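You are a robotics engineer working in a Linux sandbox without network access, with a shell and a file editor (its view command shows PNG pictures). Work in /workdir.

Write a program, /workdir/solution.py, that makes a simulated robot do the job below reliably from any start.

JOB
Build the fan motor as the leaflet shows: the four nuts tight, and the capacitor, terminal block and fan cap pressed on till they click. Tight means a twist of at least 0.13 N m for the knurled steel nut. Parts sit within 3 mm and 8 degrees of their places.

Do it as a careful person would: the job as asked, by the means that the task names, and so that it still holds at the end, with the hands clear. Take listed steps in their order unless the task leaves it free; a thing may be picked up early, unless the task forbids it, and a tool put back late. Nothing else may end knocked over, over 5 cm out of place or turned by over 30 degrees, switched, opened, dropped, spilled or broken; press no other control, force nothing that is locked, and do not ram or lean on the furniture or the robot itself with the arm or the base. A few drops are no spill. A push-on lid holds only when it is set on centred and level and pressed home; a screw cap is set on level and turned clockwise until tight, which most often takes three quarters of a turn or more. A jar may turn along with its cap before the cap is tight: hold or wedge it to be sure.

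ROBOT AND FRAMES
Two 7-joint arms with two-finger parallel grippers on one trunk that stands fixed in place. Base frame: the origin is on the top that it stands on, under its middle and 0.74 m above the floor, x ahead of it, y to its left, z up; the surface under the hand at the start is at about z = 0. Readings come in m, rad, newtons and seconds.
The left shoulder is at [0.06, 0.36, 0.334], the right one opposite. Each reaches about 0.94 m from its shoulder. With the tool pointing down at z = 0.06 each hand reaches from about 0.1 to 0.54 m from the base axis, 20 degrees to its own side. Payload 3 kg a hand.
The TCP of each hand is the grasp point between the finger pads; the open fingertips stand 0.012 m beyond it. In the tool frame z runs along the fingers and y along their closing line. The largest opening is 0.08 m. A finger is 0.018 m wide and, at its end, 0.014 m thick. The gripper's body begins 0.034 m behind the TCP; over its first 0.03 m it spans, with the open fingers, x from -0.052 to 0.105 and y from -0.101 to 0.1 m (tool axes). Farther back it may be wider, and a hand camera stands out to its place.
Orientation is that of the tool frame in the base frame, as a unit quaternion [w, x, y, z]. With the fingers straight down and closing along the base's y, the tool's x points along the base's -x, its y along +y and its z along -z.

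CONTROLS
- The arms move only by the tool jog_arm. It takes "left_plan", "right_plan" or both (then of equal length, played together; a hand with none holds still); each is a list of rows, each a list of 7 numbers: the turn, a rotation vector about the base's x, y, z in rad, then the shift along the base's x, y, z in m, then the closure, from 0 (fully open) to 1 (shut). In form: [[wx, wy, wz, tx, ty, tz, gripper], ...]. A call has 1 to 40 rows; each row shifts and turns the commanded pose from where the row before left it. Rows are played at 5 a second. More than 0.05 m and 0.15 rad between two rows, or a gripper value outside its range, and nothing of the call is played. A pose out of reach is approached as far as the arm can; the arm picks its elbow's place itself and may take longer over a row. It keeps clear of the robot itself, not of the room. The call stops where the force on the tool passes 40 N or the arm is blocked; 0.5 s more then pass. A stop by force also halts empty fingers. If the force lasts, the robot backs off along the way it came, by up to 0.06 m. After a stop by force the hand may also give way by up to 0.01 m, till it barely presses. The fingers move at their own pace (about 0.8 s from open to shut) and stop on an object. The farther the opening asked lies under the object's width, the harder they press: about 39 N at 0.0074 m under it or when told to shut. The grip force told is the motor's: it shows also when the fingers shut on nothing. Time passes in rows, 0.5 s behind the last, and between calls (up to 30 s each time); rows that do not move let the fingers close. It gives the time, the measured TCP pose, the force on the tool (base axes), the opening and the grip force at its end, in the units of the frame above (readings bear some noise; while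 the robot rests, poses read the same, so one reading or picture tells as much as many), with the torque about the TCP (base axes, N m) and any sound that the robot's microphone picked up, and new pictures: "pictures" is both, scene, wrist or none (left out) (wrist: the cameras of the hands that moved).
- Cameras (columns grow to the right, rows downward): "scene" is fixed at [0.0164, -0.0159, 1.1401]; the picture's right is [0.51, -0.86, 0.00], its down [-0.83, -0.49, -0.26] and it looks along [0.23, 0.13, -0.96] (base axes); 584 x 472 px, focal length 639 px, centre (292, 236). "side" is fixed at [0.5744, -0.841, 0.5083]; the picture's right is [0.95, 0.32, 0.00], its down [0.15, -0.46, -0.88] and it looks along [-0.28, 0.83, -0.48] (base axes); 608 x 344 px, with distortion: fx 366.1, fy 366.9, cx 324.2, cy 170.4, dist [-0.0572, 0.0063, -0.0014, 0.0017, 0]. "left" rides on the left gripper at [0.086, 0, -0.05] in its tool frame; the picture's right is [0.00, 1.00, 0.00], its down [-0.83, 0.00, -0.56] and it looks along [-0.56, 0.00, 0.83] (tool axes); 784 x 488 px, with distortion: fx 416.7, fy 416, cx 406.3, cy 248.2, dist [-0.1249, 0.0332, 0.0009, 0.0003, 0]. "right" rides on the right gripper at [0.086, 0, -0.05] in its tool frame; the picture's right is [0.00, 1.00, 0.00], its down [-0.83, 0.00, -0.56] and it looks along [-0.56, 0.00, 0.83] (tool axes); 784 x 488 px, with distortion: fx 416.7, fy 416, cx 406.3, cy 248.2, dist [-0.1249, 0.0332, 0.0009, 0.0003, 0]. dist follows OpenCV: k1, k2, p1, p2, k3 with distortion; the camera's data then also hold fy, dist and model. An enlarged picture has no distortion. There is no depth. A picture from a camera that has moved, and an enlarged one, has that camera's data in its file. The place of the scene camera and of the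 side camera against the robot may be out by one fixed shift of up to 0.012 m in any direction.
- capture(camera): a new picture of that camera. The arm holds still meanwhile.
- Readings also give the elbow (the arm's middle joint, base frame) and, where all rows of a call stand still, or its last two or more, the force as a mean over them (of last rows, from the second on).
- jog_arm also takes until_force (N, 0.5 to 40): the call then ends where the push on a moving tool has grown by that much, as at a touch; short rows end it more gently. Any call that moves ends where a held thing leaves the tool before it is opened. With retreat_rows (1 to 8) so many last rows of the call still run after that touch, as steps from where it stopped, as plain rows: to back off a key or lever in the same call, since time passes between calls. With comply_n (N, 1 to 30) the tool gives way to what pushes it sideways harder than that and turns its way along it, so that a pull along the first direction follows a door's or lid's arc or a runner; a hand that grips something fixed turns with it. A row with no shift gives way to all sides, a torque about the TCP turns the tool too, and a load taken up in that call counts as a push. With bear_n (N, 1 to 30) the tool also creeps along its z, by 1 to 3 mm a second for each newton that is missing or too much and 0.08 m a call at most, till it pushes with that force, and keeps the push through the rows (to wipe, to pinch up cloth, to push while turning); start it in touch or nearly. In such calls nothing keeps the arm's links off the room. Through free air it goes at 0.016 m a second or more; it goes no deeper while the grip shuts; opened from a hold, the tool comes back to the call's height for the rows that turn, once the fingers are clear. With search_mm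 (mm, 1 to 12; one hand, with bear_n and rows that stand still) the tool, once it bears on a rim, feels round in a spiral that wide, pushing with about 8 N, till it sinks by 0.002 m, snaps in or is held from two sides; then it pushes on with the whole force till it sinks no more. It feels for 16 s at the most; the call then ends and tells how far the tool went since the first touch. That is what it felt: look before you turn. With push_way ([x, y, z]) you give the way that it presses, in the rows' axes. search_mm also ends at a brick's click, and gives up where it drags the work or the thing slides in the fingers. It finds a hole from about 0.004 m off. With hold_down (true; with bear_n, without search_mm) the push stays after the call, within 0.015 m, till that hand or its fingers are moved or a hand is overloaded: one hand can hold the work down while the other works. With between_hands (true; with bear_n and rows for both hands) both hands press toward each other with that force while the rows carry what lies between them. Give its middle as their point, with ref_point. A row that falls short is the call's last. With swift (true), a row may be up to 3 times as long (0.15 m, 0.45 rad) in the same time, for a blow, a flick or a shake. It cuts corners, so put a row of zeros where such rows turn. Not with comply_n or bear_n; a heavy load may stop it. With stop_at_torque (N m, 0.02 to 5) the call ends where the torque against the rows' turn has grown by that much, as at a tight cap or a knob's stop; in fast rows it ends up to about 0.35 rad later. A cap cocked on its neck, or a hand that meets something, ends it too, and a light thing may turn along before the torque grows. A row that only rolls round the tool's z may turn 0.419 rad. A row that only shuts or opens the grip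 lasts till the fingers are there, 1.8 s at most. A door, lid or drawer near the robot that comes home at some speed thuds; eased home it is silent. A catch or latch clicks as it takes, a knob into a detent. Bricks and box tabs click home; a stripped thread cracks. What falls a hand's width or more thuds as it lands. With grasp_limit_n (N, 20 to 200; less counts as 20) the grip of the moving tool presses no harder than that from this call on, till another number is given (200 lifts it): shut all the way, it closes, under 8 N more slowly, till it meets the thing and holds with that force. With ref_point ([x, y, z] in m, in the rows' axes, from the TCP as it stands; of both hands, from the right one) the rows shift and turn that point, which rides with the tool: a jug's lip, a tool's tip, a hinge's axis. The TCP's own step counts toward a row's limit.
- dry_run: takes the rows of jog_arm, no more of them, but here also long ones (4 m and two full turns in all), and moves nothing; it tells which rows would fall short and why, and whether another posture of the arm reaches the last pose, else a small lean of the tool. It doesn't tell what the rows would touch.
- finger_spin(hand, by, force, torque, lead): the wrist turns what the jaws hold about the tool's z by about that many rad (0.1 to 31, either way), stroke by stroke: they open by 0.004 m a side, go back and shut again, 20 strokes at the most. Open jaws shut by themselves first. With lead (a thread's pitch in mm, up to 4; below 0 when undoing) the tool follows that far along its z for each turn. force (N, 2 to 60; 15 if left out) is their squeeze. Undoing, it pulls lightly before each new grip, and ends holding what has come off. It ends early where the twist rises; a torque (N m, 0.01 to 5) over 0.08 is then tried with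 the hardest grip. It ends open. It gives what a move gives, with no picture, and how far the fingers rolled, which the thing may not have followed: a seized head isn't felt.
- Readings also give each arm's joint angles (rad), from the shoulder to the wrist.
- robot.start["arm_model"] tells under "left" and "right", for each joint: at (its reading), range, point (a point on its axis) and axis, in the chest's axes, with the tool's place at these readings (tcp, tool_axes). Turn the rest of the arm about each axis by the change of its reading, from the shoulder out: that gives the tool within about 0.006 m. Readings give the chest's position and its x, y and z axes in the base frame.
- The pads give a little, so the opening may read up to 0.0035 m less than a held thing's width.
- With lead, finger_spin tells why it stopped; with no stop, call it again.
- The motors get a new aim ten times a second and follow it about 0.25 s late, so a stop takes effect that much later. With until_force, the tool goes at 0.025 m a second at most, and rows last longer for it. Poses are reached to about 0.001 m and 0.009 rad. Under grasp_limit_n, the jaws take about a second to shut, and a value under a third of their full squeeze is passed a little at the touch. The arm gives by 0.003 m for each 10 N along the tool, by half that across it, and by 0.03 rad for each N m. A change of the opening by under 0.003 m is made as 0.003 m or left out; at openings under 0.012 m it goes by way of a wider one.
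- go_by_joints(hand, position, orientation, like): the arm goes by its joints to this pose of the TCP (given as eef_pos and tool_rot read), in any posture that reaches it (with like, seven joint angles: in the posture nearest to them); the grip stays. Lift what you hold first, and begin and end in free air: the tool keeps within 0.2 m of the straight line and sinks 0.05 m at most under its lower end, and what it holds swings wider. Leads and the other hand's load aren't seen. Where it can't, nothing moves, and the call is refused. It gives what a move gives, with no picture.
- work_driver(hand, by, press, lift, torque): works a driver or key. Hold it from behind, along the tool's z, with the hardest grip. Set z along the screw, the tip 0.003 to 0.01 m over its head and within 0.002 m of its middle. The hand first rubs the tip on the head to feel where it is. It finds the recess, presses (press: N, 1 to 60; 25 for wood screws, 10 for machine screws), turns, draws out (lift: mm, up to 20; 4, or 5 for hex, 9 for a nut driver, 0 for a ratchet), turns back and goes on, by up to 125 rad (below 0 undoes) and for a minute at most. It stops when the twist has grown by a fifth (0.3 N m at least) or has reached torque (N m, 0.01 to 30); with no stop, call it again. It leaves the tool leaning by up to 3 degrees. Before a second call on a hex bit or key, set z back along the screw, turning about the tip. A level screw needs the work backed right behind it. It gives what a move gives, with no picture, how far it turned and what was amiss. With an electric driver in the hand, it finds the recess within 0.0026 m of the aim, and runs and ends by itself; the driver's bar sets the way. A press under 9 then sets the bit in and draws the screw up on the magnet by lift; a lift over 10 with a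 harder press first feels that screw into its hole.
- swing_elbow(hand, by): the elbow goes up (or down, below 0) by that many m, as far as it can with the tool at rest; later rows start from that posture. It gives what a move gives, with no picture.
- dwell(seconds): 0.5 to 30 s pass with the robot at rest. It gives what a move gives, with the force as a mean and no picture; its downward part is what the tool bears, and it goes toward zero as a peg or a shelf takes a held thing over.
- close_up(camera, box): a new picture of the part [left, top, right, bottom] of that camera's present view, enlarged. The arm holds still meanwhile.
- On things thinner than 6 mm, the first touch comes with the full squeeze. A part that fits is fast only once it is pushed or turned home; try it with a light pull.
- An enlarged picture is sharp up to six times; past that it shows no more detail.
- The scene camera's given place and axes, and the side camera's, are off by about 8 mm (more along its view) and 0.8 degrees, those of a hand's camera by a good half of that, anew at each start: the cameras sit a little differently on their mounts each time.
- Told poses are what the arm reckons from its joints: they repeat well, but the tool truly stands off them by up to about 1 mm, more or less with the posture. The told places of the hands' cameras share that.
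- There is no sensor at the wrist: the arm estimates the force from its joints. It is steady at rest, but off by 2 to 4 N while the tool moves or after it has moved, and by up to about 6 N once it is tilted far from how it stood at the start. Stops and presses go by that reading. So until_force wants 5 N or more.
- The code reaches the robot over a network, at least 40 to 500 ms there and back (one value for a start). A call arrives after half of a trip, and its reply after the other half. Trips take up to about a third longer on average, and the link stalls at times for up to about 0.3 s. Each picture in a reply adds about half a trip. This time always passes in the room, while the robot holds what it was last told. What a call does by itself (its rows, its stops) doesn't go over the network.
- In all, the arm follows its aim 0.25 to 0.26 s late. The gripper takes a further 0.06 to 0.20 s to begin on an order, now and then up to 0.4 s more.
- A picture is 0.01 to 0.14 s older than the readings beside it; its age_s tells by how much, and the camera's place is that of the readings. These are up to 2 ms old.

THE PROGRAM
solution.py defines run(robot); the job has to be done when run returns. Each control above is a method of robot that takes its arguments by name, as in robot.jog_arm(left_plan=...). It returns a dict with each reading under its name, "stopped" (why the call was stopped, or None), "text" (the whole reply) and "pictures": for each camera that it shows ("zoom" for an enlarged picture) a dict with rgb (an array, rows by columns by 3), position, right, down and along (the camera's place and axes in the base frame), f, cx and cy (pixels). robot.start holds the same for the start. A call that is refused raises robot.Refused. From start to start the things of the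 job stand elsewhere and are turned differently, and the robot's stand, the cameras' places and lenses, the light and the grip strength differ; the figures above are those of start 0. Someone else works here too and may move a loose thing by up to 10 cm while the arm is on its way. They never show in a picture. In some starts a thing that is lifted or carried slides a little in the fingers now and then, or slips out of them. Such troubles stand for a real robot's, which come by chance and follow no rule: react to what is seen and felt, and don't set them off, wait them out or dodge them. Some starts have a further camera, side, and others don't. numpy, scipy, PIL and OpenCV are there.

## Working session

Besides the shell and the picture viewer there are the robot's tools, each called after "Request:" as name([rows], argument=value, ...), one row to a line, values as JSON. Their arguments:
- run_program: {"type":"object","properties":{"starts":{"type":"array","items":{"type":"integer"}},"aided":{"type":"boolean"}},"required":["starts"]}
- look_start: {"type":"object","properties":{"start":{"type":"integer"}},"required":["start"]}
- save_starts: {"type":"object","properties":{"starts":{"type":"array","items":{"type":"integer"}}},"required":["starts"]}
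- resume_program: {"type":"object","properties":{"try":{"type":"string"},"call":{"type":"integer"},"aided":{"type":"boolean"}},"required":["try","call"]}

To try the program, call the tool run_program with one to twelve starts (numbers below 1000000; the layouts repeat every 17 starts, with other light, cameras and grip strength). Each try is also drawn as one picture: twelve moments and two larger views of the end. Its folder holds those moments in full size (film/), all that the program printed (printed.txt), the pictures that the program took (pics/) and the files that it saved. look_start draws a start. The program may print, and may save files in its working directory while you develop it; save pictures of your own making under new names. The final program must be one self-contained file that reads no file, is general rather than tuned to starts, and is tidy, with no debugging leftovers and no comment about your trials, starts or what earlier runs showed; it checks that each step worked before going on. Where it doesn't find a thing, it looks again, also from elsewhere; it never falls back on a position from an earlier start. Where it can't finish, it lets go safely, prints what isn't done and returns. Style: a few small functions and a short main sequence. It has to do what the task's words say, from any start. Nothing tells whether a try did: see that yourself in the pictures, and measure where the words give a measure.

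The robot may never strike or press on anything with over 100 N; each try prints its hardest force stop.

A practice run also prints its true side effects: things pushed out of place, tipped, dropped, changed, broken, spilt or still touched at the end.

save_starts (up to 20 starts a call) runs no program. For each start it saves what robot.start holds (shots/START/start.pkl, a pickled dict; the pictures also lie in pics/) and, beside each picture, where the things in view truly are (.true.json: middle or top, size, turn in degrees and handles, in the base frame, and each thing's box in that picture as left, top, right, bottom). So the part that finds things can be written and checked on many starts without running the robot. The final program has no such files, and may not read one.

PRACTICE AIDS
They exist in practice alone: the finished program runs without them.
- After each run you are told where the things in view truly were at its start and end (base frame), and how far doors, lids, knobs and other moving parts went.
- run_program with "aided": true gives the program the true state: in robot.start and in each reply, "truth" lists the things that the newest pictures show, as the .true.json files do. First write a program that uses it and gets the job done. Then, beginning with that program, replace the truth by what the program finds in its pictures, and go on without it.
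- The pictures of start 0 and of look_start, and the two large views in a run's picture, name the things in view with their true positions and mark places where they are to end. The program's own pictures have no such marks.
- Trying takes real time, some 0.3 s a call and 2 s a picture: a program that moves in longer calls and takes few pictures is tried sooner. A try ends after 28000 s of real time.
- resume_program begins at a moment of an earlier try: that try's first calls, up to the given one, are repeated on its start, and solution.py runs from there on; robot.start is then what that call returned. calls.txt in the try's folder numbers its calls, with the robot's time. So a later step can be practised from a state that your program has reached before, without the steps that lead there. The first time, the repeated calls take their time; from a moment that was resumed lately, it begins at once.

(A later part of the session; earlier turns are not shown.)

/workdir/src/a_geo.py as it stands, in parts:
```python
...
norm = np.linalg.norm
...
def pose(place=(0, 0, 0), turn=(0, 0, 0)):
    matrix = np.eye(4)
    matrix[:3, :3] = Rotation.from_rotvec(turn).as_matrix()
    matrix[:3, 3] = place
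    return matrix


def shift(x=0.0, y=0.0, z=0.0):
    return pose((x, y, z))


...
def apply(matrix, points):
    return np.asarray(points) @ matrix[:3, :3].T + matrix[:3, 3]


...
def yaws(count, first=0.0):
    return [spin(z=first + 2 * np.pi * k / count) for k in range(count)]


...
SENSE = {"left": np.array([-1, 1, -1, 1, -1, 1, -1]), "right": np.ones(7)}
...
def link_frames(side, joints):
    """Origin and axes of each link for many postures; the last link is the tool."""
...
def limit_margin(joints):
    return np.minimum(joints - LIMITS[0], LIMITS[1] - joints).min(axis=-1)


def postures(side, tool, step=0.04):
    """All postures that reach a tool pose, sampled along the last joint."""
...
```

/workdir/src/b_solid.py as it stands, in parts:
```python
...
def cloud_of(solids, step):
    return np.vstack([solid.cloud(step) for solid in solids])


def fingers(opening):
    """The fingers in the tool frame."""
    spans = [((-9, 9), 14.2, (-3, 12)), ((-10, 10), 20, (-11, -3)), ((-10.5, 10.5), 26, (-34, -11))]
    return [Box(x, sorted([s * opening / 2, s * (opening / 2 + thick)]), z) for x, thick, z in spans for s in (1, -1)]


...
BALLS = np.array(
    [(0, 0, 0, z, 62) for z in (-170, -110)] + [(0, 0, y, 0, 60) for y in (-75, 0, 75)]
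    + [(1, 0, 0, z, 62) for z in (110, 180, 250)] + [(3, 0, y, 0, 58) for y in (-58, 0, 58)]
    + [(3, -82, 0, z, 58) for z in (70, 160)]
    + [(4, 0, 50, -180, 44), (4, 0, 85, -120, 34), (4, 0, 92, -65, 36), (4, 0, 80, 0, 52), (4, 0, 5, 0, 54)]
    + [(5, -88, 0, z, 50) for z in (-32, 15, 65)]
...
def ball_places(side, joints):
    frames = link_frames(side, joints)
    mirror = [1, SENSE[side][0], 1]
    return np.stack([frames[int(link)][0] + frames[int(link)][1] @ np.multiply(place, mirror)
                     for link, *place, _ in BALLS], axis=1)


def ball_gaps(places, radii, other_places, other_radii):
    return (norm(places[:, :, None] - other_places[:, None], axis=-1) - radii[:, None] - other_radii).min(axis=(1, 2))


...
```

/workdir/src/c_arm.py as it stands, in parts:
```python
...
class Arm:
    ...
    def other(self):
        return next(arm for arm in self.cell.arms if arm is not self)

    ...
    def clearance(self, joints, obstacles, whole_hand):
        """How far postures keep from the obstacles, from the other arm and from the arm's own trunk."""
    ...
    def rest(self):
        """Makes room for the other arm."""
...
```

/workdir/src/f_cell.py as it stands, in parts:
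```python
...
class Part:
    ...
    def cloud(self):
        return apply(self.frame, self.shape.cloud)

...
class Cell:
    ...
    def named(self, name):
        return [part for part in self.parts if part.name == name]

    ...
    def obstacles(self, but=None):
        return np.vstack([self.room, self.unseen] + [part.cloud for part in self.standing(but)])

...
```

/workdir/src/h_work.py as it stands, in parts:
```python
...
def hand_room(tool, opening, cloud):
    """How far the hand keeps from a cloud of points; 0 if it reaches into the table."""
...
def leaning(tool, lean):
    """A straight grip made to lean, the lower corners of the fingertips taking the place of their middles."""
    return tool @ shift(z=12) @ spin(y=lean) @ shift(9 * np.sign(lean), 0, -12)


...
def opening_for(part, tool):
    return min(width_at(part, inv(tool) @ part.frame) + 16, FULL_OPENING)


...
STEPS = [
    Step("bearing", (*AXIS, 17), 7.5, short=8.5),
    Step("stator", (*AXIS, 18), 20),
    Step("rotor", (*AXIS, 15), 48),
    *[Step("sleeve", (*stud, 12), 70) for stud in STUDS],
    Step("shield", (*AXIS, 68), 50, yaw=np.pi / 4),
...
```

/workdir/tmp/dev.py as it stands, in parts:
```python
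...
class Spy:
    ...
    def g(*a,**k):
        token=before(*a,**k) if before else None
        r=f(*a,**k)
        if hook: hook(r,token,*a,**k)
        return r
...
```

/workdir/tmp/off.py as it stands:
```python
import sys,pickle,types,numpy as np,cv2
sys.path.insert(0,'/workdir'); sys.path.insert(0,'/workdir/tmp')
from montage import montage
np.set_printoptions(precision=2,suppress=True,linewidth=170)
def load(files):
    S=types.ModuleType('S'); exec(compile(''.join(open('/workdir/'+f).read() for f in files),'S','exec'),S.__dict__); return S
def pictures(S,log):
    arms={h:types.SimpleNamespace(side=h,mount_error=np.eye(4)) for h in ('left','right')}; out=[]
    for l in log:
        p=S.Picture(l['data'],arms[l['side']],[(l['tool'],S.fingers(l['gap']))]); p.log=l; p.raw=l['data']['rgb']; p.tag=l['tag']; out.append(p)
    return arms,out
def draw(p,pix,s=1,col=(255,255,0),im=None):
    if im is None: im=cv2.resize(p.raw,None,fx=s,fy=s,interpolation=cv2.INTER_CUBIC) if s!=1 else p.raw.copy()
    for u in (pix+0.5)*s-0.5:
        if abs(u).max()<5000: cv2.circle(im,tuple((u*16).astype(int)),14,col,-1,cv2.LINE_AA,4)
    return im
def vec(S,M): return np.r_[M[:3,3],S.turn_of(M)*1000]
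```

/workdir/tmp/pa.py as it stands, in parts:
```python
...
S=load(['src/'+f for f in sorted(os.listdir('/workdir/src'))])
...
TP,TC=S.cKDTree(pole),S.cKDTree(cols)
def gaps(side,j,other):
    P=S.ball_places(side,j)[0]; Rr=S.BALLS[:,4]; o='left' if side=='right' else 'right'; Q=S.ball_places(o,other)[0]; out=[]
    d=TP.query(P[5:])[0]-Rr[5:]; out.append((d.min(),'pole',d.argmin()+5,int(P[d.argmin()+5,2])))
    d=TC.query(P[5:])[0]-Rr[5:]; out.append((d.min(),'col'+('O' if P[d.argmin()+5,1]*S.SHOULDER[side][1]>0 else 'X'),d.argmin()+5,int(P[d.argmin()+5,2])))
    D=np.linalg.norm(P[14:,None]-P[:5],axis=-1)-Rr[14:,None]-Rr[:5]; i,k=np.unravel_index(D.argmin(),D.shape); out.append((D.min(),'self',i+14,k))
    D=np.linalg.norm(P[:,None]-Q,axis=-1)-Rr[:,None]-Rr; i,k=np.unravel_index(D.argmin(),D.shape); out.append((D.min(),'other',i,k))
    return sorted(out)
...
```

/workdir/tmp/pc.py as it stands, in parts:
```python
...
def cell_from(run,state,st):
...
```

```bash
cd /workdir/tmp && cat > pf.py <<'EOF'
from pc import *
import time
def body(side,J,other):
    P=S.ball_places(side,J); Rr=S.BALLS[:,4]; o='left' if side=='right' else 'right'; Q=S.ball_places(o,other)
    return np.min([(TC.query(P[:,5:])[0]-Rr[5:]).min(1),S.ball_gaps(P,Rr,Q,Rr),S.ball_gaps(P[:,14:],Rr[14:],P[:,:5],Rr[:5])+5,(TP.query(P[:,5:])[0]-Rr[5:]).min(1)+20],axis=0)
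for run,state,k,fr in (('026_start24','state690_16cap.pkl',16,[174.79,-375.82,-1.,3.26,5.58,-99.99]),('026_start27','state088_1stator.pkl',1,[220.57,399.67,2.16,-1.14,-150.37,0.07])):
    r,cell=cell_from(run,state,5)
    for a in cell.arms: a.rest(); print(a.parked)
    p=cell.named(S.STEPS[k].name)[0]; p.frame=S.pose(fr[:3],np.array(fr[3:])/1000); cloud=cell.obstacles(p); tree=S.cKDTree(cloud); near=cloud[tree.query_ball_point(p.middle,250)]
    for a in cell.arms:
        print(p.name,a.side)
        for lean in (-.8,-.65,-.52,-.35,-.18,0,.18,.35,.5,.65,.8,.95,1.1):
            row=[]
            for f in S.yaws(24):
                t=S.leaning(p.frame@S.shift(z=p.kind.grip)@f@S.DOWN,lean); J=S.postures(a.side,t,.02); J=J[S.limit_margin(J)>.05]
                if S.hand_room(t,S.opening_for(p,t),near)<=.5: row.append('  #'); continue
                if not len(J): row.append('  .'); continue
                J=J[a.clearance(J,tree,False)>5]
                row.append('%3.0f'%body(a.side,J,a.other.parked).max() if len(J) else '  x')
            print('%5.2f'%lean,*row)
EOF
OMP_NUM_THREADS=1 python3 pf.py
```

```text
[ 0.02 -0.36 -0.    2.68 -0.    0.82  0.  ]
[-0.9  -0.36 -0.    2.68 -0.    0.82  0.  ]
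cap left
-0.80   #   #   #   #   #   #   #   #   #   #   #   #   #   #   #   #   #   #   #   #   #   #   #   #
-0.65   #   #   #   #   #   #   #   #   #   #   #   #   #   #   #   #   #   #   #   #   #   #   #   #
-0.52   #   #   #   #   #   #   #   #   #   #   .   .   x   8  -3   #   #   #   #   #   #   #   #   #
-0.35   #   #   #   #   #   #   #   #   #   #   #   #   #   #   #   #   #   #   #   #   #   #   #   #
-0.18   #   #   #   #   #   #   #   #   #   #   #   #   #   #   #   #   #   #   #   #   #   #   #   #
 0.00   #   #   #   #   #   #   #   #   #   #   #   #   #   #   #   #   #   #   #   #   #   #   #   #
 0.18   #   #   #   #   #   #   #   #   #   #   #   #   #   #   #   #   #   #   #   #   #   #   #   #
 0.35   #   #   #   #   #   #   #   #   #   #   #   #   #   #   #   #   #   #   #   #   #   #   #   #
 0.50   #   #   #   #   #   #   #   #   #   #   #   #   #   #   #   #   #   #   #   #   #   #   #   #
 0.65   #   #   #   #   #   #   #   #   #   #   #   #   #   #   #   #   #   #   #   #   #   #   #   #
 0.80   #   # -10  -8   #   #   #   #   #   #   #   #   #   #   #   #   #   #   #   #   #   .   #   #
 0.95   .   4   4  -6   #   #   #   #   #   #   #   #   #   #   #   #   #   #   #   #   #   .   .   .
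 1.10   #   #   #   #   #   #   #   #   #   #   #   #   #   #   #   #   #   #   #   #   #   #   #   #
cap right
-0.80   #   #   #   #   #   #   #   #   #   #   #   #   #   #   #   #   #   #   #   #   #   #   #   #
-0.65   #   #   #   #   #   #   #   #   #   #   #   #   #   #   #   #   #   #   #   #   #   #   #   #
-0.52   #   #   #   #   #   #   #   #   #   #  -1  10  13   8  -3   #   #   #   #   #   #   #   #   #
-0.35   #   #   #   #   #   #   #   #   #   #   #   #   #   #   #   #   #   #   #   #   #   #   #   #
-0.18   #   #   #   #   #   #   #   #   #   #   #   #   #   #   #   #   #   #   #   #   #   #   #   #
 0.00   #   #   #   #   #   #   #   #   #   #   #   #   #   #   #   #   #   #   #   #   #   #   #   #
 0.18   #   #   #   #   #   #   #   #   #   #   #   #   #   #   #   #   #   #   #   #   #   #   #   #
 0.35   #   #   #   #   #   #   #   #   #   #   #   #   #   #   #   #   #   #   #   #   #   #   #   #
 0.50   #   #   #   #   #   #   #   #   #   #   #   #   #   #   #   #   #   #   #   #   #   #   #   #
 0.65   #   #   #   #   #   #   #   #   #   #   #   #   #   #   #   #   #   #   #   #   #   #   #   #
 0.80   #   # -10  -8   #   #   #   #   #   #   #   #   #   #   #   #   #   #   #   #   #  -9   #   #
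 0.95   4   4   4  -6   #   #   #   #   #   #   #   #   #   #   #   #   #   #   #   #   #  -4   4   4
 1.10   #   #   #   #   #   #   #   #   #   #   #   #   #   #   #   #   #   #   #   #   #   #   #   #
[-0.37 -0.36 -0.    2.68 -0.    0.82  0.  ]
[-0.37 -0.36 -0.    2.68 -0.    0.82  0.  ]
stator left
-0.80   #   #   #   #   #   #   #   #   #   #   x   x  56   #   #   #   #   #   #   #   #   #   #   #
-0.65   #   #   #   #   #   #   #   #   #   #  27   .   x   x   x   x   #   #   #   #   #   #   #   #
-0.52   #   #   #   #   #   #   #   #   #   #  18  37  50  54  48  37   #   #   #   #   #   #   #   #
-0.35   #   #   #   #   #   #   #   #   #   #   5  24  39  44  39  24   #   #   #   #   #   #   #   #
-0.18   #   #   #   #   #   #   #   #   #   #   #  11  26  31  26  10   #   #   #   #   #   #   #   #
 0.00   #   #   #   #   #   #   #   #   #   #   #   .   .   .   .   .   #   #   #   #   #   #   #   #
 0.18   #   #   #   #   #   #   #   #   #   #   #   #   .   .   .   #   #   #   #   #   #   #   #   #
 0.35   #   #   #   #   #   #   #   #   #   #   #   #   #   #   #   #   #   #   #   #   #   #  -3   #
 0.50   #   #   #   #   #   #   #   #   #   #   #   #   #   #   #   #   #   #   #   #   #   #   3   #
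 0.65   #   0   2   5   #   #   #   #   #   #   #   #   #   #   #   #   #   #   #   #   #   6   #   #
 0.80   #   #   #   #   #   #   #   #   #   #   #   #   #   #   #   #   #   #   #   #   #   #   #   #
 0.95   #   #   #   #   #   #   #   #   #   #   #   #   #   #   #   #   #   #   #   #   #   #   #   #
 1.10   #   #   #   #   #   #   #   #   #   #   #   #   #   #   #   #   #   #   #   #   #   #   #   #
stator right
-0.80   #   #   #   #   #   #   #   #   #   #  34  45   .   #   #   #   #   #   #   #   #   #   #   #
-0.65   #   #   #   #   #   #   #   #   #   #  27  41   .   .   .   .   #   #   #   #   #   #   #   #
-0.52   #   #   #   #   #   #   #   #   #   #  18  35  16   .   .   .   #   #   #   #   #   #   #   #
-0.35   #   #   #   #   #   #   #   #   #   #   5   x   x   x   .   .   #   #   #   #   #   #   #   #
-0.18   #   #   #   #   #   #   #   #   #   #   #   x   x   x   x   x   #   #   #   #   #   #   #   #
 0.00   #   #   #   #   #   #   #   #   #   #   #   x   x   x   x   x   #   #   #   #   #   #   #   #
 0.18   #   #   #   #   #   #   #   #   #   #   #   #   x   x   x   #   #   #   #   #   #   #   #   #
 0.35   #   #   #   #   #   #   #   #   #   #   #   #   #   #   #   #   #   #   #   #   #   #   x   #
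 0.50   #   #   #   #   #   #   #   #   #   #   #   #   #   #   #   #   #   #   #   #   #   #   3   #
 0.65   #   .   .   .   #   #   #   #   #   #   #   #   #   #   #   #   #   #   #   #   #   6   #   #
 0.80   #   #   #   #   #   #   #   #   #   #   #   #   #   #   #   #   #   #   #   #   #   #   #   #
 0.95   #   #   #   #   #   #   #   #   #   #   #   #   #   #   #   #   #   #   #   #   #   #   #   #
 1.10   #   #   #   #   #   #   #   #   #   #   #   #   #   #   #   #   #   #   #   #   #   #   #   #
```

```bash
cd /workdir/tmp && cat > pg.py <<'EOF'
from pa import *
out=[]
for r in R:
    if 'stop' not in r or not r['goes']: continue
    ok=[g for g in r['goes'] if g[1]=='ok']; j0=ok[0][2] if ok else r['from']; j=r['stop'][0]
    tip,ax=S.link_frames(r['side'],j)[-1]; went=np.linalg.norm(tip[0]-S.link_frames(r['side'],j0)[-1][0][0]); g=gaps(r['side'],j,r['other'])
    if g[0][1]=='colX' and went<8:
        T=np.eye(4); T[:3,:3]=ax[0]; T[:3,3]=tip[0]; P=S.apply(T,S.cloud_of(S.HAND+S.fingers(40),4)); m=-S.SENSE[r['side']][0]
        rel=(P-[60,-m*360,0])*[1,m,1]; rad=np.hypot(rel[:,0],rel[:,1]); low=rel[:,2]<150; k=np.where(low,rad,999).argmin()
        out.append((np.degrees(np.arctan2(rel[k,1],rel[k,0])),rad[k],rel[k,2],g[0][0],g[0][2],rel[(rad<rad[k]+4)&low][:,2].min()))
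for o in sorted(out): print('bearing %.0f radius %.0f z %.0f gap %.0f ball %d zmin %.0f'%o)
EOF
python3 pg.py; grep -h "would meet" ../runs/027*/log.txt | sed 's/.*would meet//; s/;.*//' | sort | uniq -c
```

```text
bearing 2 radius 99 z 111 gap 8 ball 21 zmin 77
bearing 14 radius 91 z 109 gap 16 ball 25 zmin 106
bearing 22 radius 96 z 147 gap 10 ball 25 zmin 74
bearing 23 radius 97 z 81 gap 11 ball 21 zmin 79
bearing 27 radius 103 z 98 gap 13 ball 25 zmin 70
bearing 28 radius 91 z 148 gap 10 ball 21 zmin 97
bearing 29 radius 97 z 109 gap 16 ball 21 zmin 101
bearing 30 radius 101 z 146 gap 10 ball 21 zmin 73
bearing 34 radius 97 z 81 gap 13 ball 25 zmin 62
bearing 44 radius 96 z 125 gap 14 ball 21 zmin 107
bearing 47 radius 99 z 150 gap 19 ball 25 zmin 148
bearing 47 radius 100 z 124 gap 13 ball 21 zmin 96
bearing 48 radius 95 z 65 gap 13 ball 25 zmin 61
bearing 49 radius 107 z 124 gap 17 ball 26 zmin 124
bearing 52 radius 99 z 148 gap 11 ball 21 zmin 59
bearing 54 radius 97 z 126 gap 13 ball 21 zmin 108
bearing 56 radius 98 z 81 gap 14 ball 21 zmin 76
bearing 61 radius 93 z 147 gap 9 ball 21 zmin 74
bearing 71 radius 98 z 66 gap 9 ball 21 zmin 59
bearing 71 radius 98 z 82 gap 9 ball 21 zmin 59
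bearing 78 radius 91 z 111 gap 7 ball 21 zmin 111
bearing 79 radius 89 z 147 gap 4 ball 25 zmin 112
      1  the other arm
```

```bash
cd /workdir && ls src tmp && wc -l src/*.py && cat mk.sh && cat src/a_geo.py src/b_solid.py
```

```text
src:
a_geo.py
b_solid.py
c_arm.py
d_see.py
e_parts.py
f_cell.py
g_find.py
h_work.py

tmp:
FR.pkl
FR2.pkl
M.pkl
M2.pkl
a.png
a.txt
b.png
b.txt
c.png
dev.py
f.py
fake.py
found0.pkl
found1.pkl
found10.pkl
found11.pkl
found12.pkl
found13.pkl
found15.pkl
found2.pkl
found3.pkl
found4.pkl
found5.pkl
found6.pkl
found7.pkl
found8.pkl
found9.pkl
g.py
g2.py
g3.py
g4.py
g5.py
h0.png
h1.png
h2.png
h3.png
h4.png
h5.png
h6.png
h7.png
h8.png
lay.py
log.pkl
m.png
m1.py
m2.py
m3.py
m4.py
m5.py
m6.py
mount9.pkl
mounts10.pkl
off.py
pa.py
pb.py
pc.py
pd.py
pe.py
pf.py
pg.py
probe.py
s1.py
s10.py
s11.py
s2.py
s3.py
s4.py
s5.py
s6.py
s7.py
s8.py
s9.py
selfgap.py
shapes0.py
spins.py
src_old
t.py
v.png
x1.py
x10.py
x2.py
x3.py
x4.py
x5.py
x6.py
x7.py
x8.py
x9.py
  144 src/a_geo.py
  105 src/b_solid.py
  204 src/c_arm.py
  200 src/d_see.py
  105 src/e_parts.py
  149 src/f_cell.py
  224 src/g_find.py
  463 src/h_work.py
 1594 total
#!/bin/bash
# dev build: sources + dev helpers + given experiment
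cd /workdir; cat src/*.py tmp/dev.py "$@" > solution.py; python3 -m py_compile solution.py
"""Builds the fan motor with two arms and their hand cameras. Lengths are in mm, poses are 4 x 4 matrices."""
import itertools
from dataclasses import dataclass

import cv2
import numpy as np
from scipy.spatial import cKDTree
from scipy.spatial.transform import Rotation

inv = np.linalg.inv
norm = np.linalg.norm
UP = np.array([0.0, 0.0, 1.0])


class Trouble(Exception):
    """A step did not go as planned."""


class OutOfReach(Trouble):
    """An arm has no free way to a pose."""


# ---------------------------------------------------------------- poses

def pose(place=(0, 0, 0), turn=(0, 0, 0)):
    matrix = np.eye(4)
    matrix[:3, :3] = Rotation.from_rotvec(turn).as_matrix()
    matrix[:3, 3] = place
    return matrix


def shift(x=0.0, y=0.0, z=0.0):
    return pose((x, y, z))


def spin(x=0.0, y=0.0, z=0.0):
    return pose(turn=(x, y, z))


def apply(matrix, points):
    return np.asarray(points) @ matrix[:3, :3].T + matrix[:3, 3]


def turn_of(matrix):
    return Rotation.from_matrix(matrix[:3, :3]).as_rotvec()


def wrap(angle):
    return (angle + np.pi) % (2 * np.pi) - np.pi


def yaws(count, first=0.0):
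    return [spin(z=first + 2 * np.pi * k / count) for k in range(count)]


def about(point, turn):
    return shift(*point) @ turn @ shift(*-point)


def swing(way, goal):
    """The shortest turn that takes one direction to another."""
    axis = np.cross(way, goal)
    return pose(turn=axis * np.arctan2(norm(axis), np.dot(way, goal)) / (norm(axis) + 1e-12))


def level(frame, z):
    return shift(*frame[:2, 3], z) @ spin(z=np.arctan2(frame[1, 0], frame[0, 0]))


DOWN = spin(y=np.pi)

# ---------------------------------------------------------------- arm kinematics

SHOULDER = {"left": np.array([60, 360, 334.0]), "right": np.array([60, -360, 334.0])}
SENSE = {"left": np.array([-1, 1, -1, 1, -1, 1, -1]), "right": np.ones(7)}
LIMITS = np.array([[-2.86, -1.72, -2.86, 0.11, -2.86, -0.57, -3.64], [2.86, 1.72, 2.86, 3.03, 2.86, 3.12, 2.07]])
LINKS = np.array([[0, 0, 0], [0, 0, 0], [0, 0, 316], [82.5, 0, 0], [-82.5, 0, 384], [0, 0, 0], [-88, 0, 207]])


def turns(axis, angles):
    return Rotation.from_rotvec(np.outer(angles, np.eye(3)[axis])).as_matrix()


def link_frames(side, joints):
    """Origin and axes of each link for many postures; the last link is the tool."""
    angles = np.atleast_2d(joints) * SENSE[side]
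    place, axes, frames = SHOULDER[side], np.eye(3), []
    for i, link in enumerate(LINKS):
        place = place + axes @ link + np.zeros((len(angles), 3))
        axes = axes @ turns(1 if i % 2 else 2, angles[:, i])
        frames.append((place, axes))
    return frames


def limit_margin(joints):
    return np.minimum(joints - LIMITS[0], LIMITS[1] - joints).min(axis=-1)


def postures(side, tool, step=0.04):
    """All postures that reach a tool pose, sampled along the last joint."""
    q7 = np.tile(np.arange(*LIMITS[:, 6], step), 2) * SENSE[side][6]
    branch = np.repeat([1, -1], len(q7) // 2)
    wrist_axes = tool[:3, :3] @ turns(2, -q7)
    back = np.einsum("nji,nj->ni", wrist_axes, SHOULDER[side] - tool[:3, 3] + wrist_axes @ LINKS[6])
    upper, lower = np.hypot(82.5, 316), np.hypot(82.5, 384)
    with np.errstate(invalid="ignore"):
        q4 = np.arccos(((back ** 2).sum(1) - upper ** 2 - lower ** 2) / (2 * upper * lower))
        q4 += np.arctan2(82.5, 316) + np.arctan2(82.5, 384)
        across = 82.5 - 82.5 * np.cos(q4) + 316 * np.sin(q4)
        along = -384 - 82.5 * np.sin(q4) - 316 * np.cos(q4)
        q6 = np.arctan2(-back[:, 0], back[:, 2]) + branch * np.arccos(along / np.hypot(back[:, 0], back[:, 2]))
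    q6 = wrap(q6 - 1.3) + 1.3
    q5 = np.arctan2(-back[:, 1] / across, (np.cos(q6) * back[:, 0] + np.sin(q6) * back[:, 2]) / across)
    tail, wrist_axes = np.c_[q4, q5, q6, q7][np.isfinite(q5)], wrist_axes[np.isfinite(q5)]
    if not len(tail):
        return np.zeros((0, 7))
    r = wrist_axes @ turns(1, -tail[:, 2]) @ turns(2, -tail[:, 1]) @ turns(1, -tail[:, 0])
    found = [np.c_[np.arctan2(s * r[:, 1, 2], s * r[:, 0, 2]), s * np.arccos(r[:, 2, 2].clip(-1, 1)),
                   np.arctan2(s * r[:, 2, 1], -s * r[:, 2, 0]), tail] for s in (1, -1)]
    joints = np.vstack(found) * SENSE[side]
    return joints[limit_margin(joints) > 0]


def follow(side, joints, tool):
    """The postures that many postures turn into when the tool is jogged to a nearby pose."""
    for _ in range(4):
        frames = link_frames(side, joints)
        tip, axes = frames[-1]
        hinges = [turned[:, :, 1 if i % 2 else 2] * SENSE[side][i] for i, (_, turned) in enumerate(frames)]
        rates = np.stack([np.c_[np.cross(hinge, tip - place) / 300, hinge]
                          for hinge, (place, _) in zip(hinges, frames)], axis=-1)
        twist = Rotation.from_matrix(tool[:3, :3] @ axes.transpose(0, 2, 1)).as_rotvec()
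        error = np.c_[(tool[:3, 3] - tip) / 300, twist]
        joints = joints + (np.linalg.pinv(rates, 1e-3) @ error[..., None])[..., 0]
    return joints, norm(error, axis=1) < 0.003


def between(start, goal, pace, turn_pace=0.12):
    """Evenly spaced poses after start up to goal."""
    step, turn = goal[:3, 3] - start[:3, 3], turn_of(goal @ inv(start))
    count = int(max(1, np.ceil(norm(step) / pace), np.ceil(norm(turn) / turn_pace)))
    origin = shift(*-start[:3, 3]) @ start
    return [pose(start[:3, 3] + step * k / count, turn * k / count) @ origin for k in range(1, count + 1)]


# ---------------------------------------------------------------- solids

def spaced(low, high, step):
    return np.linspace(low, high, int(np.ceil((high - low) / step)) + 1)


def slab(start, way, low, high):
    """The stretch of start + t * way that lies between low and high."""
    with np.errstate(divide="ignore", invalid="ignore"):
        first, second = (low - start) / way, (high - start) / way
    return np.fmin(first, second), np.fmax(first, second)


class Box:
    def __init__(self, x, y, z):
        self.low, self.high = np.array([x, y, z], float).T
        self.corners = np.array(list(itertools.product(x, y, z)), float)

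    def cloud(self, step):
        grid = np.stack(np.meshgrid(*[spaced(*ends, step) for ends in zip(self.low, self.high)]), -1).reshape(-1, 3)
        return grid[((grid == self.low) | (grid == self.high)).any(axis=1)]

    def gap(self, points):
        beyond = np.maximum(self.low - points, points - self.high)
        return norm(np.maximum(beyond, 0), axis=-1) + np.minimum(beyond.max(axis=-1), 0)

    def hides(self, points, eye):
        enter, leave = slab(points, eye - points, self.low + 0.3, self.high - 0.3)
        return np.maximum(enter.max(axis=1), 0) < np.minimum(leave.min(axis=1), 1)


class Tube:
    def __init__(self, z, outer, inner=0.0, at=(0, 0)):
        self.z, self.outer, self.inner, self.at = z, outer, inner, np.array(at, float)

    def cloud(self, step):
        rims = [(self.outer, z) for z in spaced(*self.z, step)]
        rims += [(r, z) for r in spaced(self.inner, self.outer, step)[:-1] for z in self.z]
        return np.array([(*self.at + r * np.array([np.cos(a), np.sin(a)]), z) for r, z in rims
                         for a in spaced(0, 2 * np.pi, min(1.0, step / max(r, 1)))[1:]])

    def hides(self, points, eye):
        start, way = points[:, :2] - self.at, (eye - points)[:, :2]
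        enter, leave = slab(points[:, 2], eye[2] - points[:, 2], self.z[0] + 0.3, self.z[1] - 0.3)
        square = (way ** 2).sum(axis=1) + 1e-9
        nearest = -(start * way).sum(axis=1) / square
        half = np.sqrt(np.maximum(nearest ** 2 - ((start ** 2).sum(axis=1) - (self.outer - 0.3) ** 2) / square, 0))
        enter, leave = np.maximum(enter, nearest - half).clip(0, 1), np.minimum(leave, nearest + half).clip(0, 1)
        widest = np.maximum(*[norm(start + t[:, None] * way, axis=1) for t in (enter, leave)])
        return (enter < leave) & (widest > (self.inner + 0.3 if self.inner else -1))


def cloud_of(solids, step):
    return np.vstack([solid.cloud(step) for solid in solids])


def fingers(opening):
    """The fingers in the tool frame."""
    spans = [((-9, 9), 14.2, (-3, 12)), ((-10, 10), 20, (-11, -3)), ((-10.5, 10.5), 26, (-34, -11))]
    return [Box(x, sorted([s * opening / 2, s * (opening / 2 + thick)]), z) for x, thick, z in spans for s in (1, -1)]


HAND = [Box((-22, 22), (-102, 102), (-50, -34)), Box((-26, 26), (-104, 104), (-72, -50)),
        Box((-32, 32), (-104, 104), (-127, -72)), Box((-52, -20), (-17, 17), (-82, -44)),
        Box((67, 92), (-13, 13), (-84, -47)), Box((92, 106), (-13, 13), (-84, -53)), Box((20, 70), (-6, 6), (-100, -65))]

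# Balls that cover the arm: link, place in that link (of the right arm; the left one is its mirror image), radius.
BALLS = np.array(
    [(0, 0, 0, z, 62) for z in (-170, -110)] + [(0, 0, y, 0, 60) for y in (-75, 0, 75)]
    + [(1, 0, 0, z, 62) for z in (110, 180, 250)] + [(3, 0, y, 0, 58) for y in (-58, 0, 58)]
    + [(3, -82, 0, z, 58) for z in (70, 160)]
    + [(4, 0, 50, -180, 44), (4, 0, 85, -120, 34), (4, 0, 92, -65, 36), (4, 0, 80, 0, 52), (4, 0, 5, 0, 54)]
    + [(5, -88, 0, z, 50) for z in (-32, 15, 65)]
    + [(6, 0, y, -66, 40) for y in (-72, -36, 0, 36, 72)] + [(6, 80, 0, -56, 32)]
    + [(6, 0, y, -8, 22) for y in (-42, 0, 42)], float)
TRUNK_BALLS, WRIST_BALLS, HAND_BALLS = slice(0, 5), slice(14, None), slice(21, None)


def ball_places(side, joints):
    frames = link_frames(side, joints)
    mirror = [1, SENSE[side][0], 1]
    return np.stack([frames[int(link)][0] + frames[int(link)][1] @ np.multiply(place, mirror)
                     for link, *place, _ in BALLS], axis=1)


def ball_gaps(places, radii, other_places, other_radii):
    return (norm(places[:, :, None] - other_places[:, None], axis=-1) - radii[:, None] - other_radii).min(axis=(1, 2))


def room_cloud(leaflet=None):
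    """The robot's stand and the room, which is laid out round the leaflet; the tightest case while that is unknown."""
    frames = [shift(470, y) for y in (-120, 0, 120)] if leaflet is None else [level(leaflet, 0)]
    x, left, right = frames[0][0, 3], frames[0][1, 3] + 610, frames[-1][1, 3] - 660
    stand = [Tube((0, 60), 58), Box((-82, 85), (-32, 32), (88, 117))]
    stand += [Tube((z, z + 100), 28, at=(-0.16 * (z - 60), 0)) for z in range(60, 800, 100)]
    stand += [Tube((0, 140), 92, at=(x0, y0)) for x0 in (52, -5) for y0 in (360, -360)]
    walls = [Box((x + 180, x + 180), (right - 300, left), (0, 800)), Box((-400, x + 180), (left, left), (0, 800)),
             Box((-400, x - 200), (right, right), (0, 800)), Box((x - 60, x + 180), (right, left), (585, 620)),
             Box((x + 10, x + 180), (right, left), (555, 555)),
             Box((-400, x - 90), (max(left - 90, 445), left), (435, 480))]
    board = np.array([(0.58 * z - 8, y, z) for z in spaced(0, 280, 7) for y in spaced(-218, 218, 7)])
    cloth = Box((0, 180), (-520, -240), (0, 140)).cloud(8)
    return np.vstack([cloud_of(stand, 8), cloud_of(walls, 25)] + [apply(f, np.vstack([board, cloth])) for f in frames])
```

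```bash
cd /workdir && cat src/c_arm.py
```

```text
# ---------------------------------------------------------------- moving the arms

FULL_OPENING = 80
MOUNT = shift(86, 0, -50) @ spin(y=np.radians(-34)) @ spin(z=np.pi / 2)


class Arm:
    """One arm with its gripper and its camera."""

    def __init__(self, cell, side, reply):
        self.cell, self.side = cell, side
        self.opening, self.load, self.heard = FULL_OPENING, None, ""
        self.take_readings(reply)
        self.lens, self.parked = reply["pictures"][side], self.joints
        mount = inv(self.tool) @ camera_pose(self.lens)
        self.told_mount = MOUNT if abs(mount - MOUNT).max() < 2 else mount
        self.mount_error, self.calibrated = np.eye(4), False

    def take_readings(self, reply):
        place, turn, self.joints, gap = (np.array(reply[f"{self.side}_{name}"], float)
                                         for name in ("eef_pos", "tool_rot", "joint angles", "finger_gap"))
        self.tool, self.gap = pose(1000 * place, Rotation.from_quat(np.roll(turn, -1)).as_rotvec()), 1000 * gap

    def command(self, control, **arguments):
        reply = getattr(self.cell.robot, control)(**arguments)
        self.take_readings(reply)
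        self.heard += str(reply.get("heard", ""))
        if self.load and self.gap < 3:
            self.cell.lose(self.unload())
            raise Trouble("a part slipped out of the fingers")
        return reply

    def unload(self):
        part, self.load = self.load, None
        part.frame, part.in_hand = self.tool @ part.in_hand, None
        return part

    @property
    def other(self):
        return next(arm for arm in self.cell.arms if arm is not self)

    def jog(self, steps, **options):
        """Plays (turn, shift) steps and tells why the call was stopped, if it was."""
        rows = [[*map(float, turn), *map(float, np.divide(step, 1000)), 1 - self.opening / FULL_OPENING]
                for turn, step in steps]
        return self.command("jog_arm", **{f"{self.side}_plan": rows}, **options)["stopped"]

    def stay(self, rows=1, **options):
        return self.jog([((0, 0, 0), (0, 0, 0))] * rows, **options)

    def slide(self, *goals, pace, **options):
        """Moves straight from pose to pose, pace mm a row."""
        tools = [self.tool]
        for goal in goals:
            tools += between(tools[-1], goal, pace)
        steps = [(turn_of(b @ inv(a)), b[:3, 3] - a[:3, 3]) for a, b in zip(tools, tools[1:])]
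        for first in range(0, len(steps), 40):
            stopped = self.jog(steps[first:first + 40], **options)
            if stopped:
                return stopped
        return None

    def distance(self, goal):
        return norm(self.tool[:3, 3] - goal[:3, 3])

    def move(self, goal, pace=30):
        """Moves straight to a pose through free air."""
        for _ in range(2):
            stopped = self.slide(goal, pace=pace)
            if stopped:
                raise Trouble(stopped)
            if self.distance(goal) < 4:
                return
        raise Trouble(f"the {self.side} hand fell short")

    def grip(self, opening, **options):
        self.opening = float(np.clip(opening, 0, FULL_OPENING))
        self.stay(**options)

    def clearance(self, joints, obstacles, whole_hand):
        """How far postures keep from the obstacles, from the other arm and from the arm's own trunk."""
        places, radii = ball_places(self.side, joints), BALLS[:, 4]
        moving = slice(TRUNK_BALLS.stop, None if whole_hand else HAND_BALLS.start)
        gaps = [(obstacles.query(places[:, moving], distance_upper_bound=120)[0] - radii[moving]).min(axis=1),
                (places[:, moving, 2] - radii[moving]).min(axis=1) - 6,
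                ball_gaps(places, radii, ball_places(self.other.side, self.other.parked), radii) - 10,
                ball_gaps(places[:, WRIST_BALLS], radii[WRIST_BALLS], places[:, TRUNK_BALLS], radii[TRUNK_BALLS])]
        if whole_hand and self.load:
            tip, axes = link_frames(self.side, joints)[-1]
            load = tip[:, None] + apply(self.load.in_hand, self.load.shape.hull) @ axes.transpose(0, 2, 1)
            gaps += [obstacles.query(load, distance_upper_bound=60)[0].min(axis=1), load[..., 2].min(axis=1)]
        return np.min(gaps, axis=0)

    def way_is_free(self, start, goal, obstacles):
        joints = np.linspace(start, goal, int(abs(goal - start).max() / 0.06) + 3)
        heights = link_frames(self.side, joints)[-1][0][:, 2]
        if heights.min() < min(heights[0], heights[-1], 180) - 20:
            return False
        gaps = self.clearance(joints, obstacles, True)
        return bool(gaps.min() >= min(25, gaps[0] - 2, gaps[-1] - 2))

    def vias(self, goal, obstacles):
        """Free postures scattered round the way to the goal, half of them drawn towards an upright one."""
        random, upright = np.random.default_rng(0), np.array([-0.2, 0, 2.55, 0, 0.8])
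        vias = self.joints + random.uniform(-0.1, 1.1, (1600, 1)) * (goal - self.joints)
        vias[::2, 1:6] += random.uniform(0.4, 1, (800, 1)) * (upright - vias[::2, 1:6])
        vias += random.normal(size=(1600, 7)) * random.uniform(0.05, 0.6, (1600, 1))
        vias = vias[(limit_margin(vias) > 0.1) & (link_frames(self.side, vias)[-1][0][:, 2] > 150)]
        gaps = self.clearance(vias, obstacles, True)
        costs = norm(vias - self.joints, axis=1) + norm(vias - goal, axis=1) + np.maximum(30 - gaps, 0) / 8
        return vias[gaps > 14][costs[gaps > 14][:300].argsort()]

    def route(self, goal, obstacles):
        """Postures that lead to the goal by straight lines of the joints; trees of ways grow from both ends."""
        if self.way_is_free(self.joints, goal, obstacles):
            return [goal]
        trees = [[self.joints]], [[goal]]
        for via in self.vias(goal, obstacles):
            for tree in trees:
                near = tree[:1] + sorted(tree[1:], key=lambda way: norm(way[-1] - via))[:2]
                tree += itertools.islice((way + [via] for way in near if self.way_is_free(way[-1], via, obstacles)), 1)
            forth, back = trees[0][-1], trees[1][-1]
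            if forth[-1] is back[-1]:
                return forth[1:] + back[-2::-1]
        return None

    def travel(self, start, goal):
        """Goes from posture to posture in hops that are short enough to be taken straight."""
        length = norm((goal - start) * [1, 1, 1, 1, 1.8, 1, 0.4])
        if length < 1.3:
            tip, axes = link_frames(self.side, goal)[-1]
            turn = np.roll(Rotation.from_matrix(axes[0]).as_quat(), 1)
            try:
                stopped = self.command("go_by_joints", hand=self.side, position=(tip[0] / 1000).tolist(),
                                       orientation=turn.tolist(), like=goal.tolist())["stopped"]
            except self.cell.robot.Refused as refusal:
                stopped = length < 0.2 and str(refusal)
            if stopped:
                raise Trouble(stopped)
            if stopped is None:
                return
        self.travel(start, (start + goal) / 2)
        self.travel((start + goal) / 2, goal)

    def strain(self, joints):
        """Low for an upright, relaxed posture."""
        elbow = link_frames(self.side, joints)[3][0]
        return (0.5 * abs(joints[:, 2]) + 0.5 * abs(joints[:, 4]) + (660 - elbow[:, 2]) / 500
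                + 4 * np.maximum(0.3 - limit_margin(joints), 0))

    def postures_for(self, path, obstacles):
        """Postures at a path's first pose from which all of it can be jogged, and their strain."""
        first = postures(self.side, path[0], 0.02)
        first = first[limit_margin(first) > 0.09]
        if len(first):
            first = first[np.argsort(self.strain(first))[:48:2]]
            first = first[self.clearance(first, obstacles, True) > 10]
        joints, worst = first, np.zeros(len(first))
        for tool in [path[0]] + [tool for a, b in zip(path, path[1:]) for tool in between(a, b, 40, 0.3)]:
            if not len(joints):
                break
            joints, reached = follow(self.side, joints, tool)
            good = reached & (limit_margin(joints) > 0.03) & (self.clearance(joints, obstacles, False) > 8)
            first, joints, worst = first[good], joints[good], np.maximum(worst, self.strain(joints))[good]
        return first, worst

    def plans(self, choices, obstacles):
        """From (cost, path) choices, the (cost, path, posture) plans that the arm can carry out, best first."""
        found = []
        for cost, path in sorted(choices, key=lambda choice: choice[0]):
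            if len(found) >= 4 and cost + 0.3 > min(plan[0] for plan in found):
                break
            first, strain = self.postures_for(path, obstacles)
            if len(first):
                costs = cost + strain + 0.1 * norm(first - self.joints, axis=1)
                found.append((costs.min(), path, first[costs.argmin()]))
        return sorted(found, key=lambda plan: plan[0])

    def reach(self, choices):
        """Goes to the first pose of the best path that can be had, and returns that path."""
        obstacles = cKDTree(self.cell.obstacles())
        for _, path, joints in self.plans(choices, obstacles)[:8]:
            route = self.route(joints, obstacles)
            if route:
                for start, goal in zip([self.joints, *route], route):
                    self.travel(start, goal)
                return path
        raise OutOfReach(f"out of the {self.side} arm's reach")

    def rest(self):
        """Makes room for the other arm."""
        outward = -SENSE[self.side][0]
        choices = [(2 * (0.9 - bearing) + out / 200, [shift(*SHOULDER[self.side][:2]) @ spin(z=outward * bearing)
                                                      @ shift(out, 0, 250) @ DOWN])
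                   for bearing in spaced(-0.15, 0.9, 0.15) for out in (310, 390)]
        self.reach(choices)
        self.parked = self.joints


def camera_pose(data):
    axes = np.c_[data["right"], data["down"], data["along"]]
    return pose(np.array(data["position"]) * 1000, Rotation.from_matrix(axes).as_rotvec())
```

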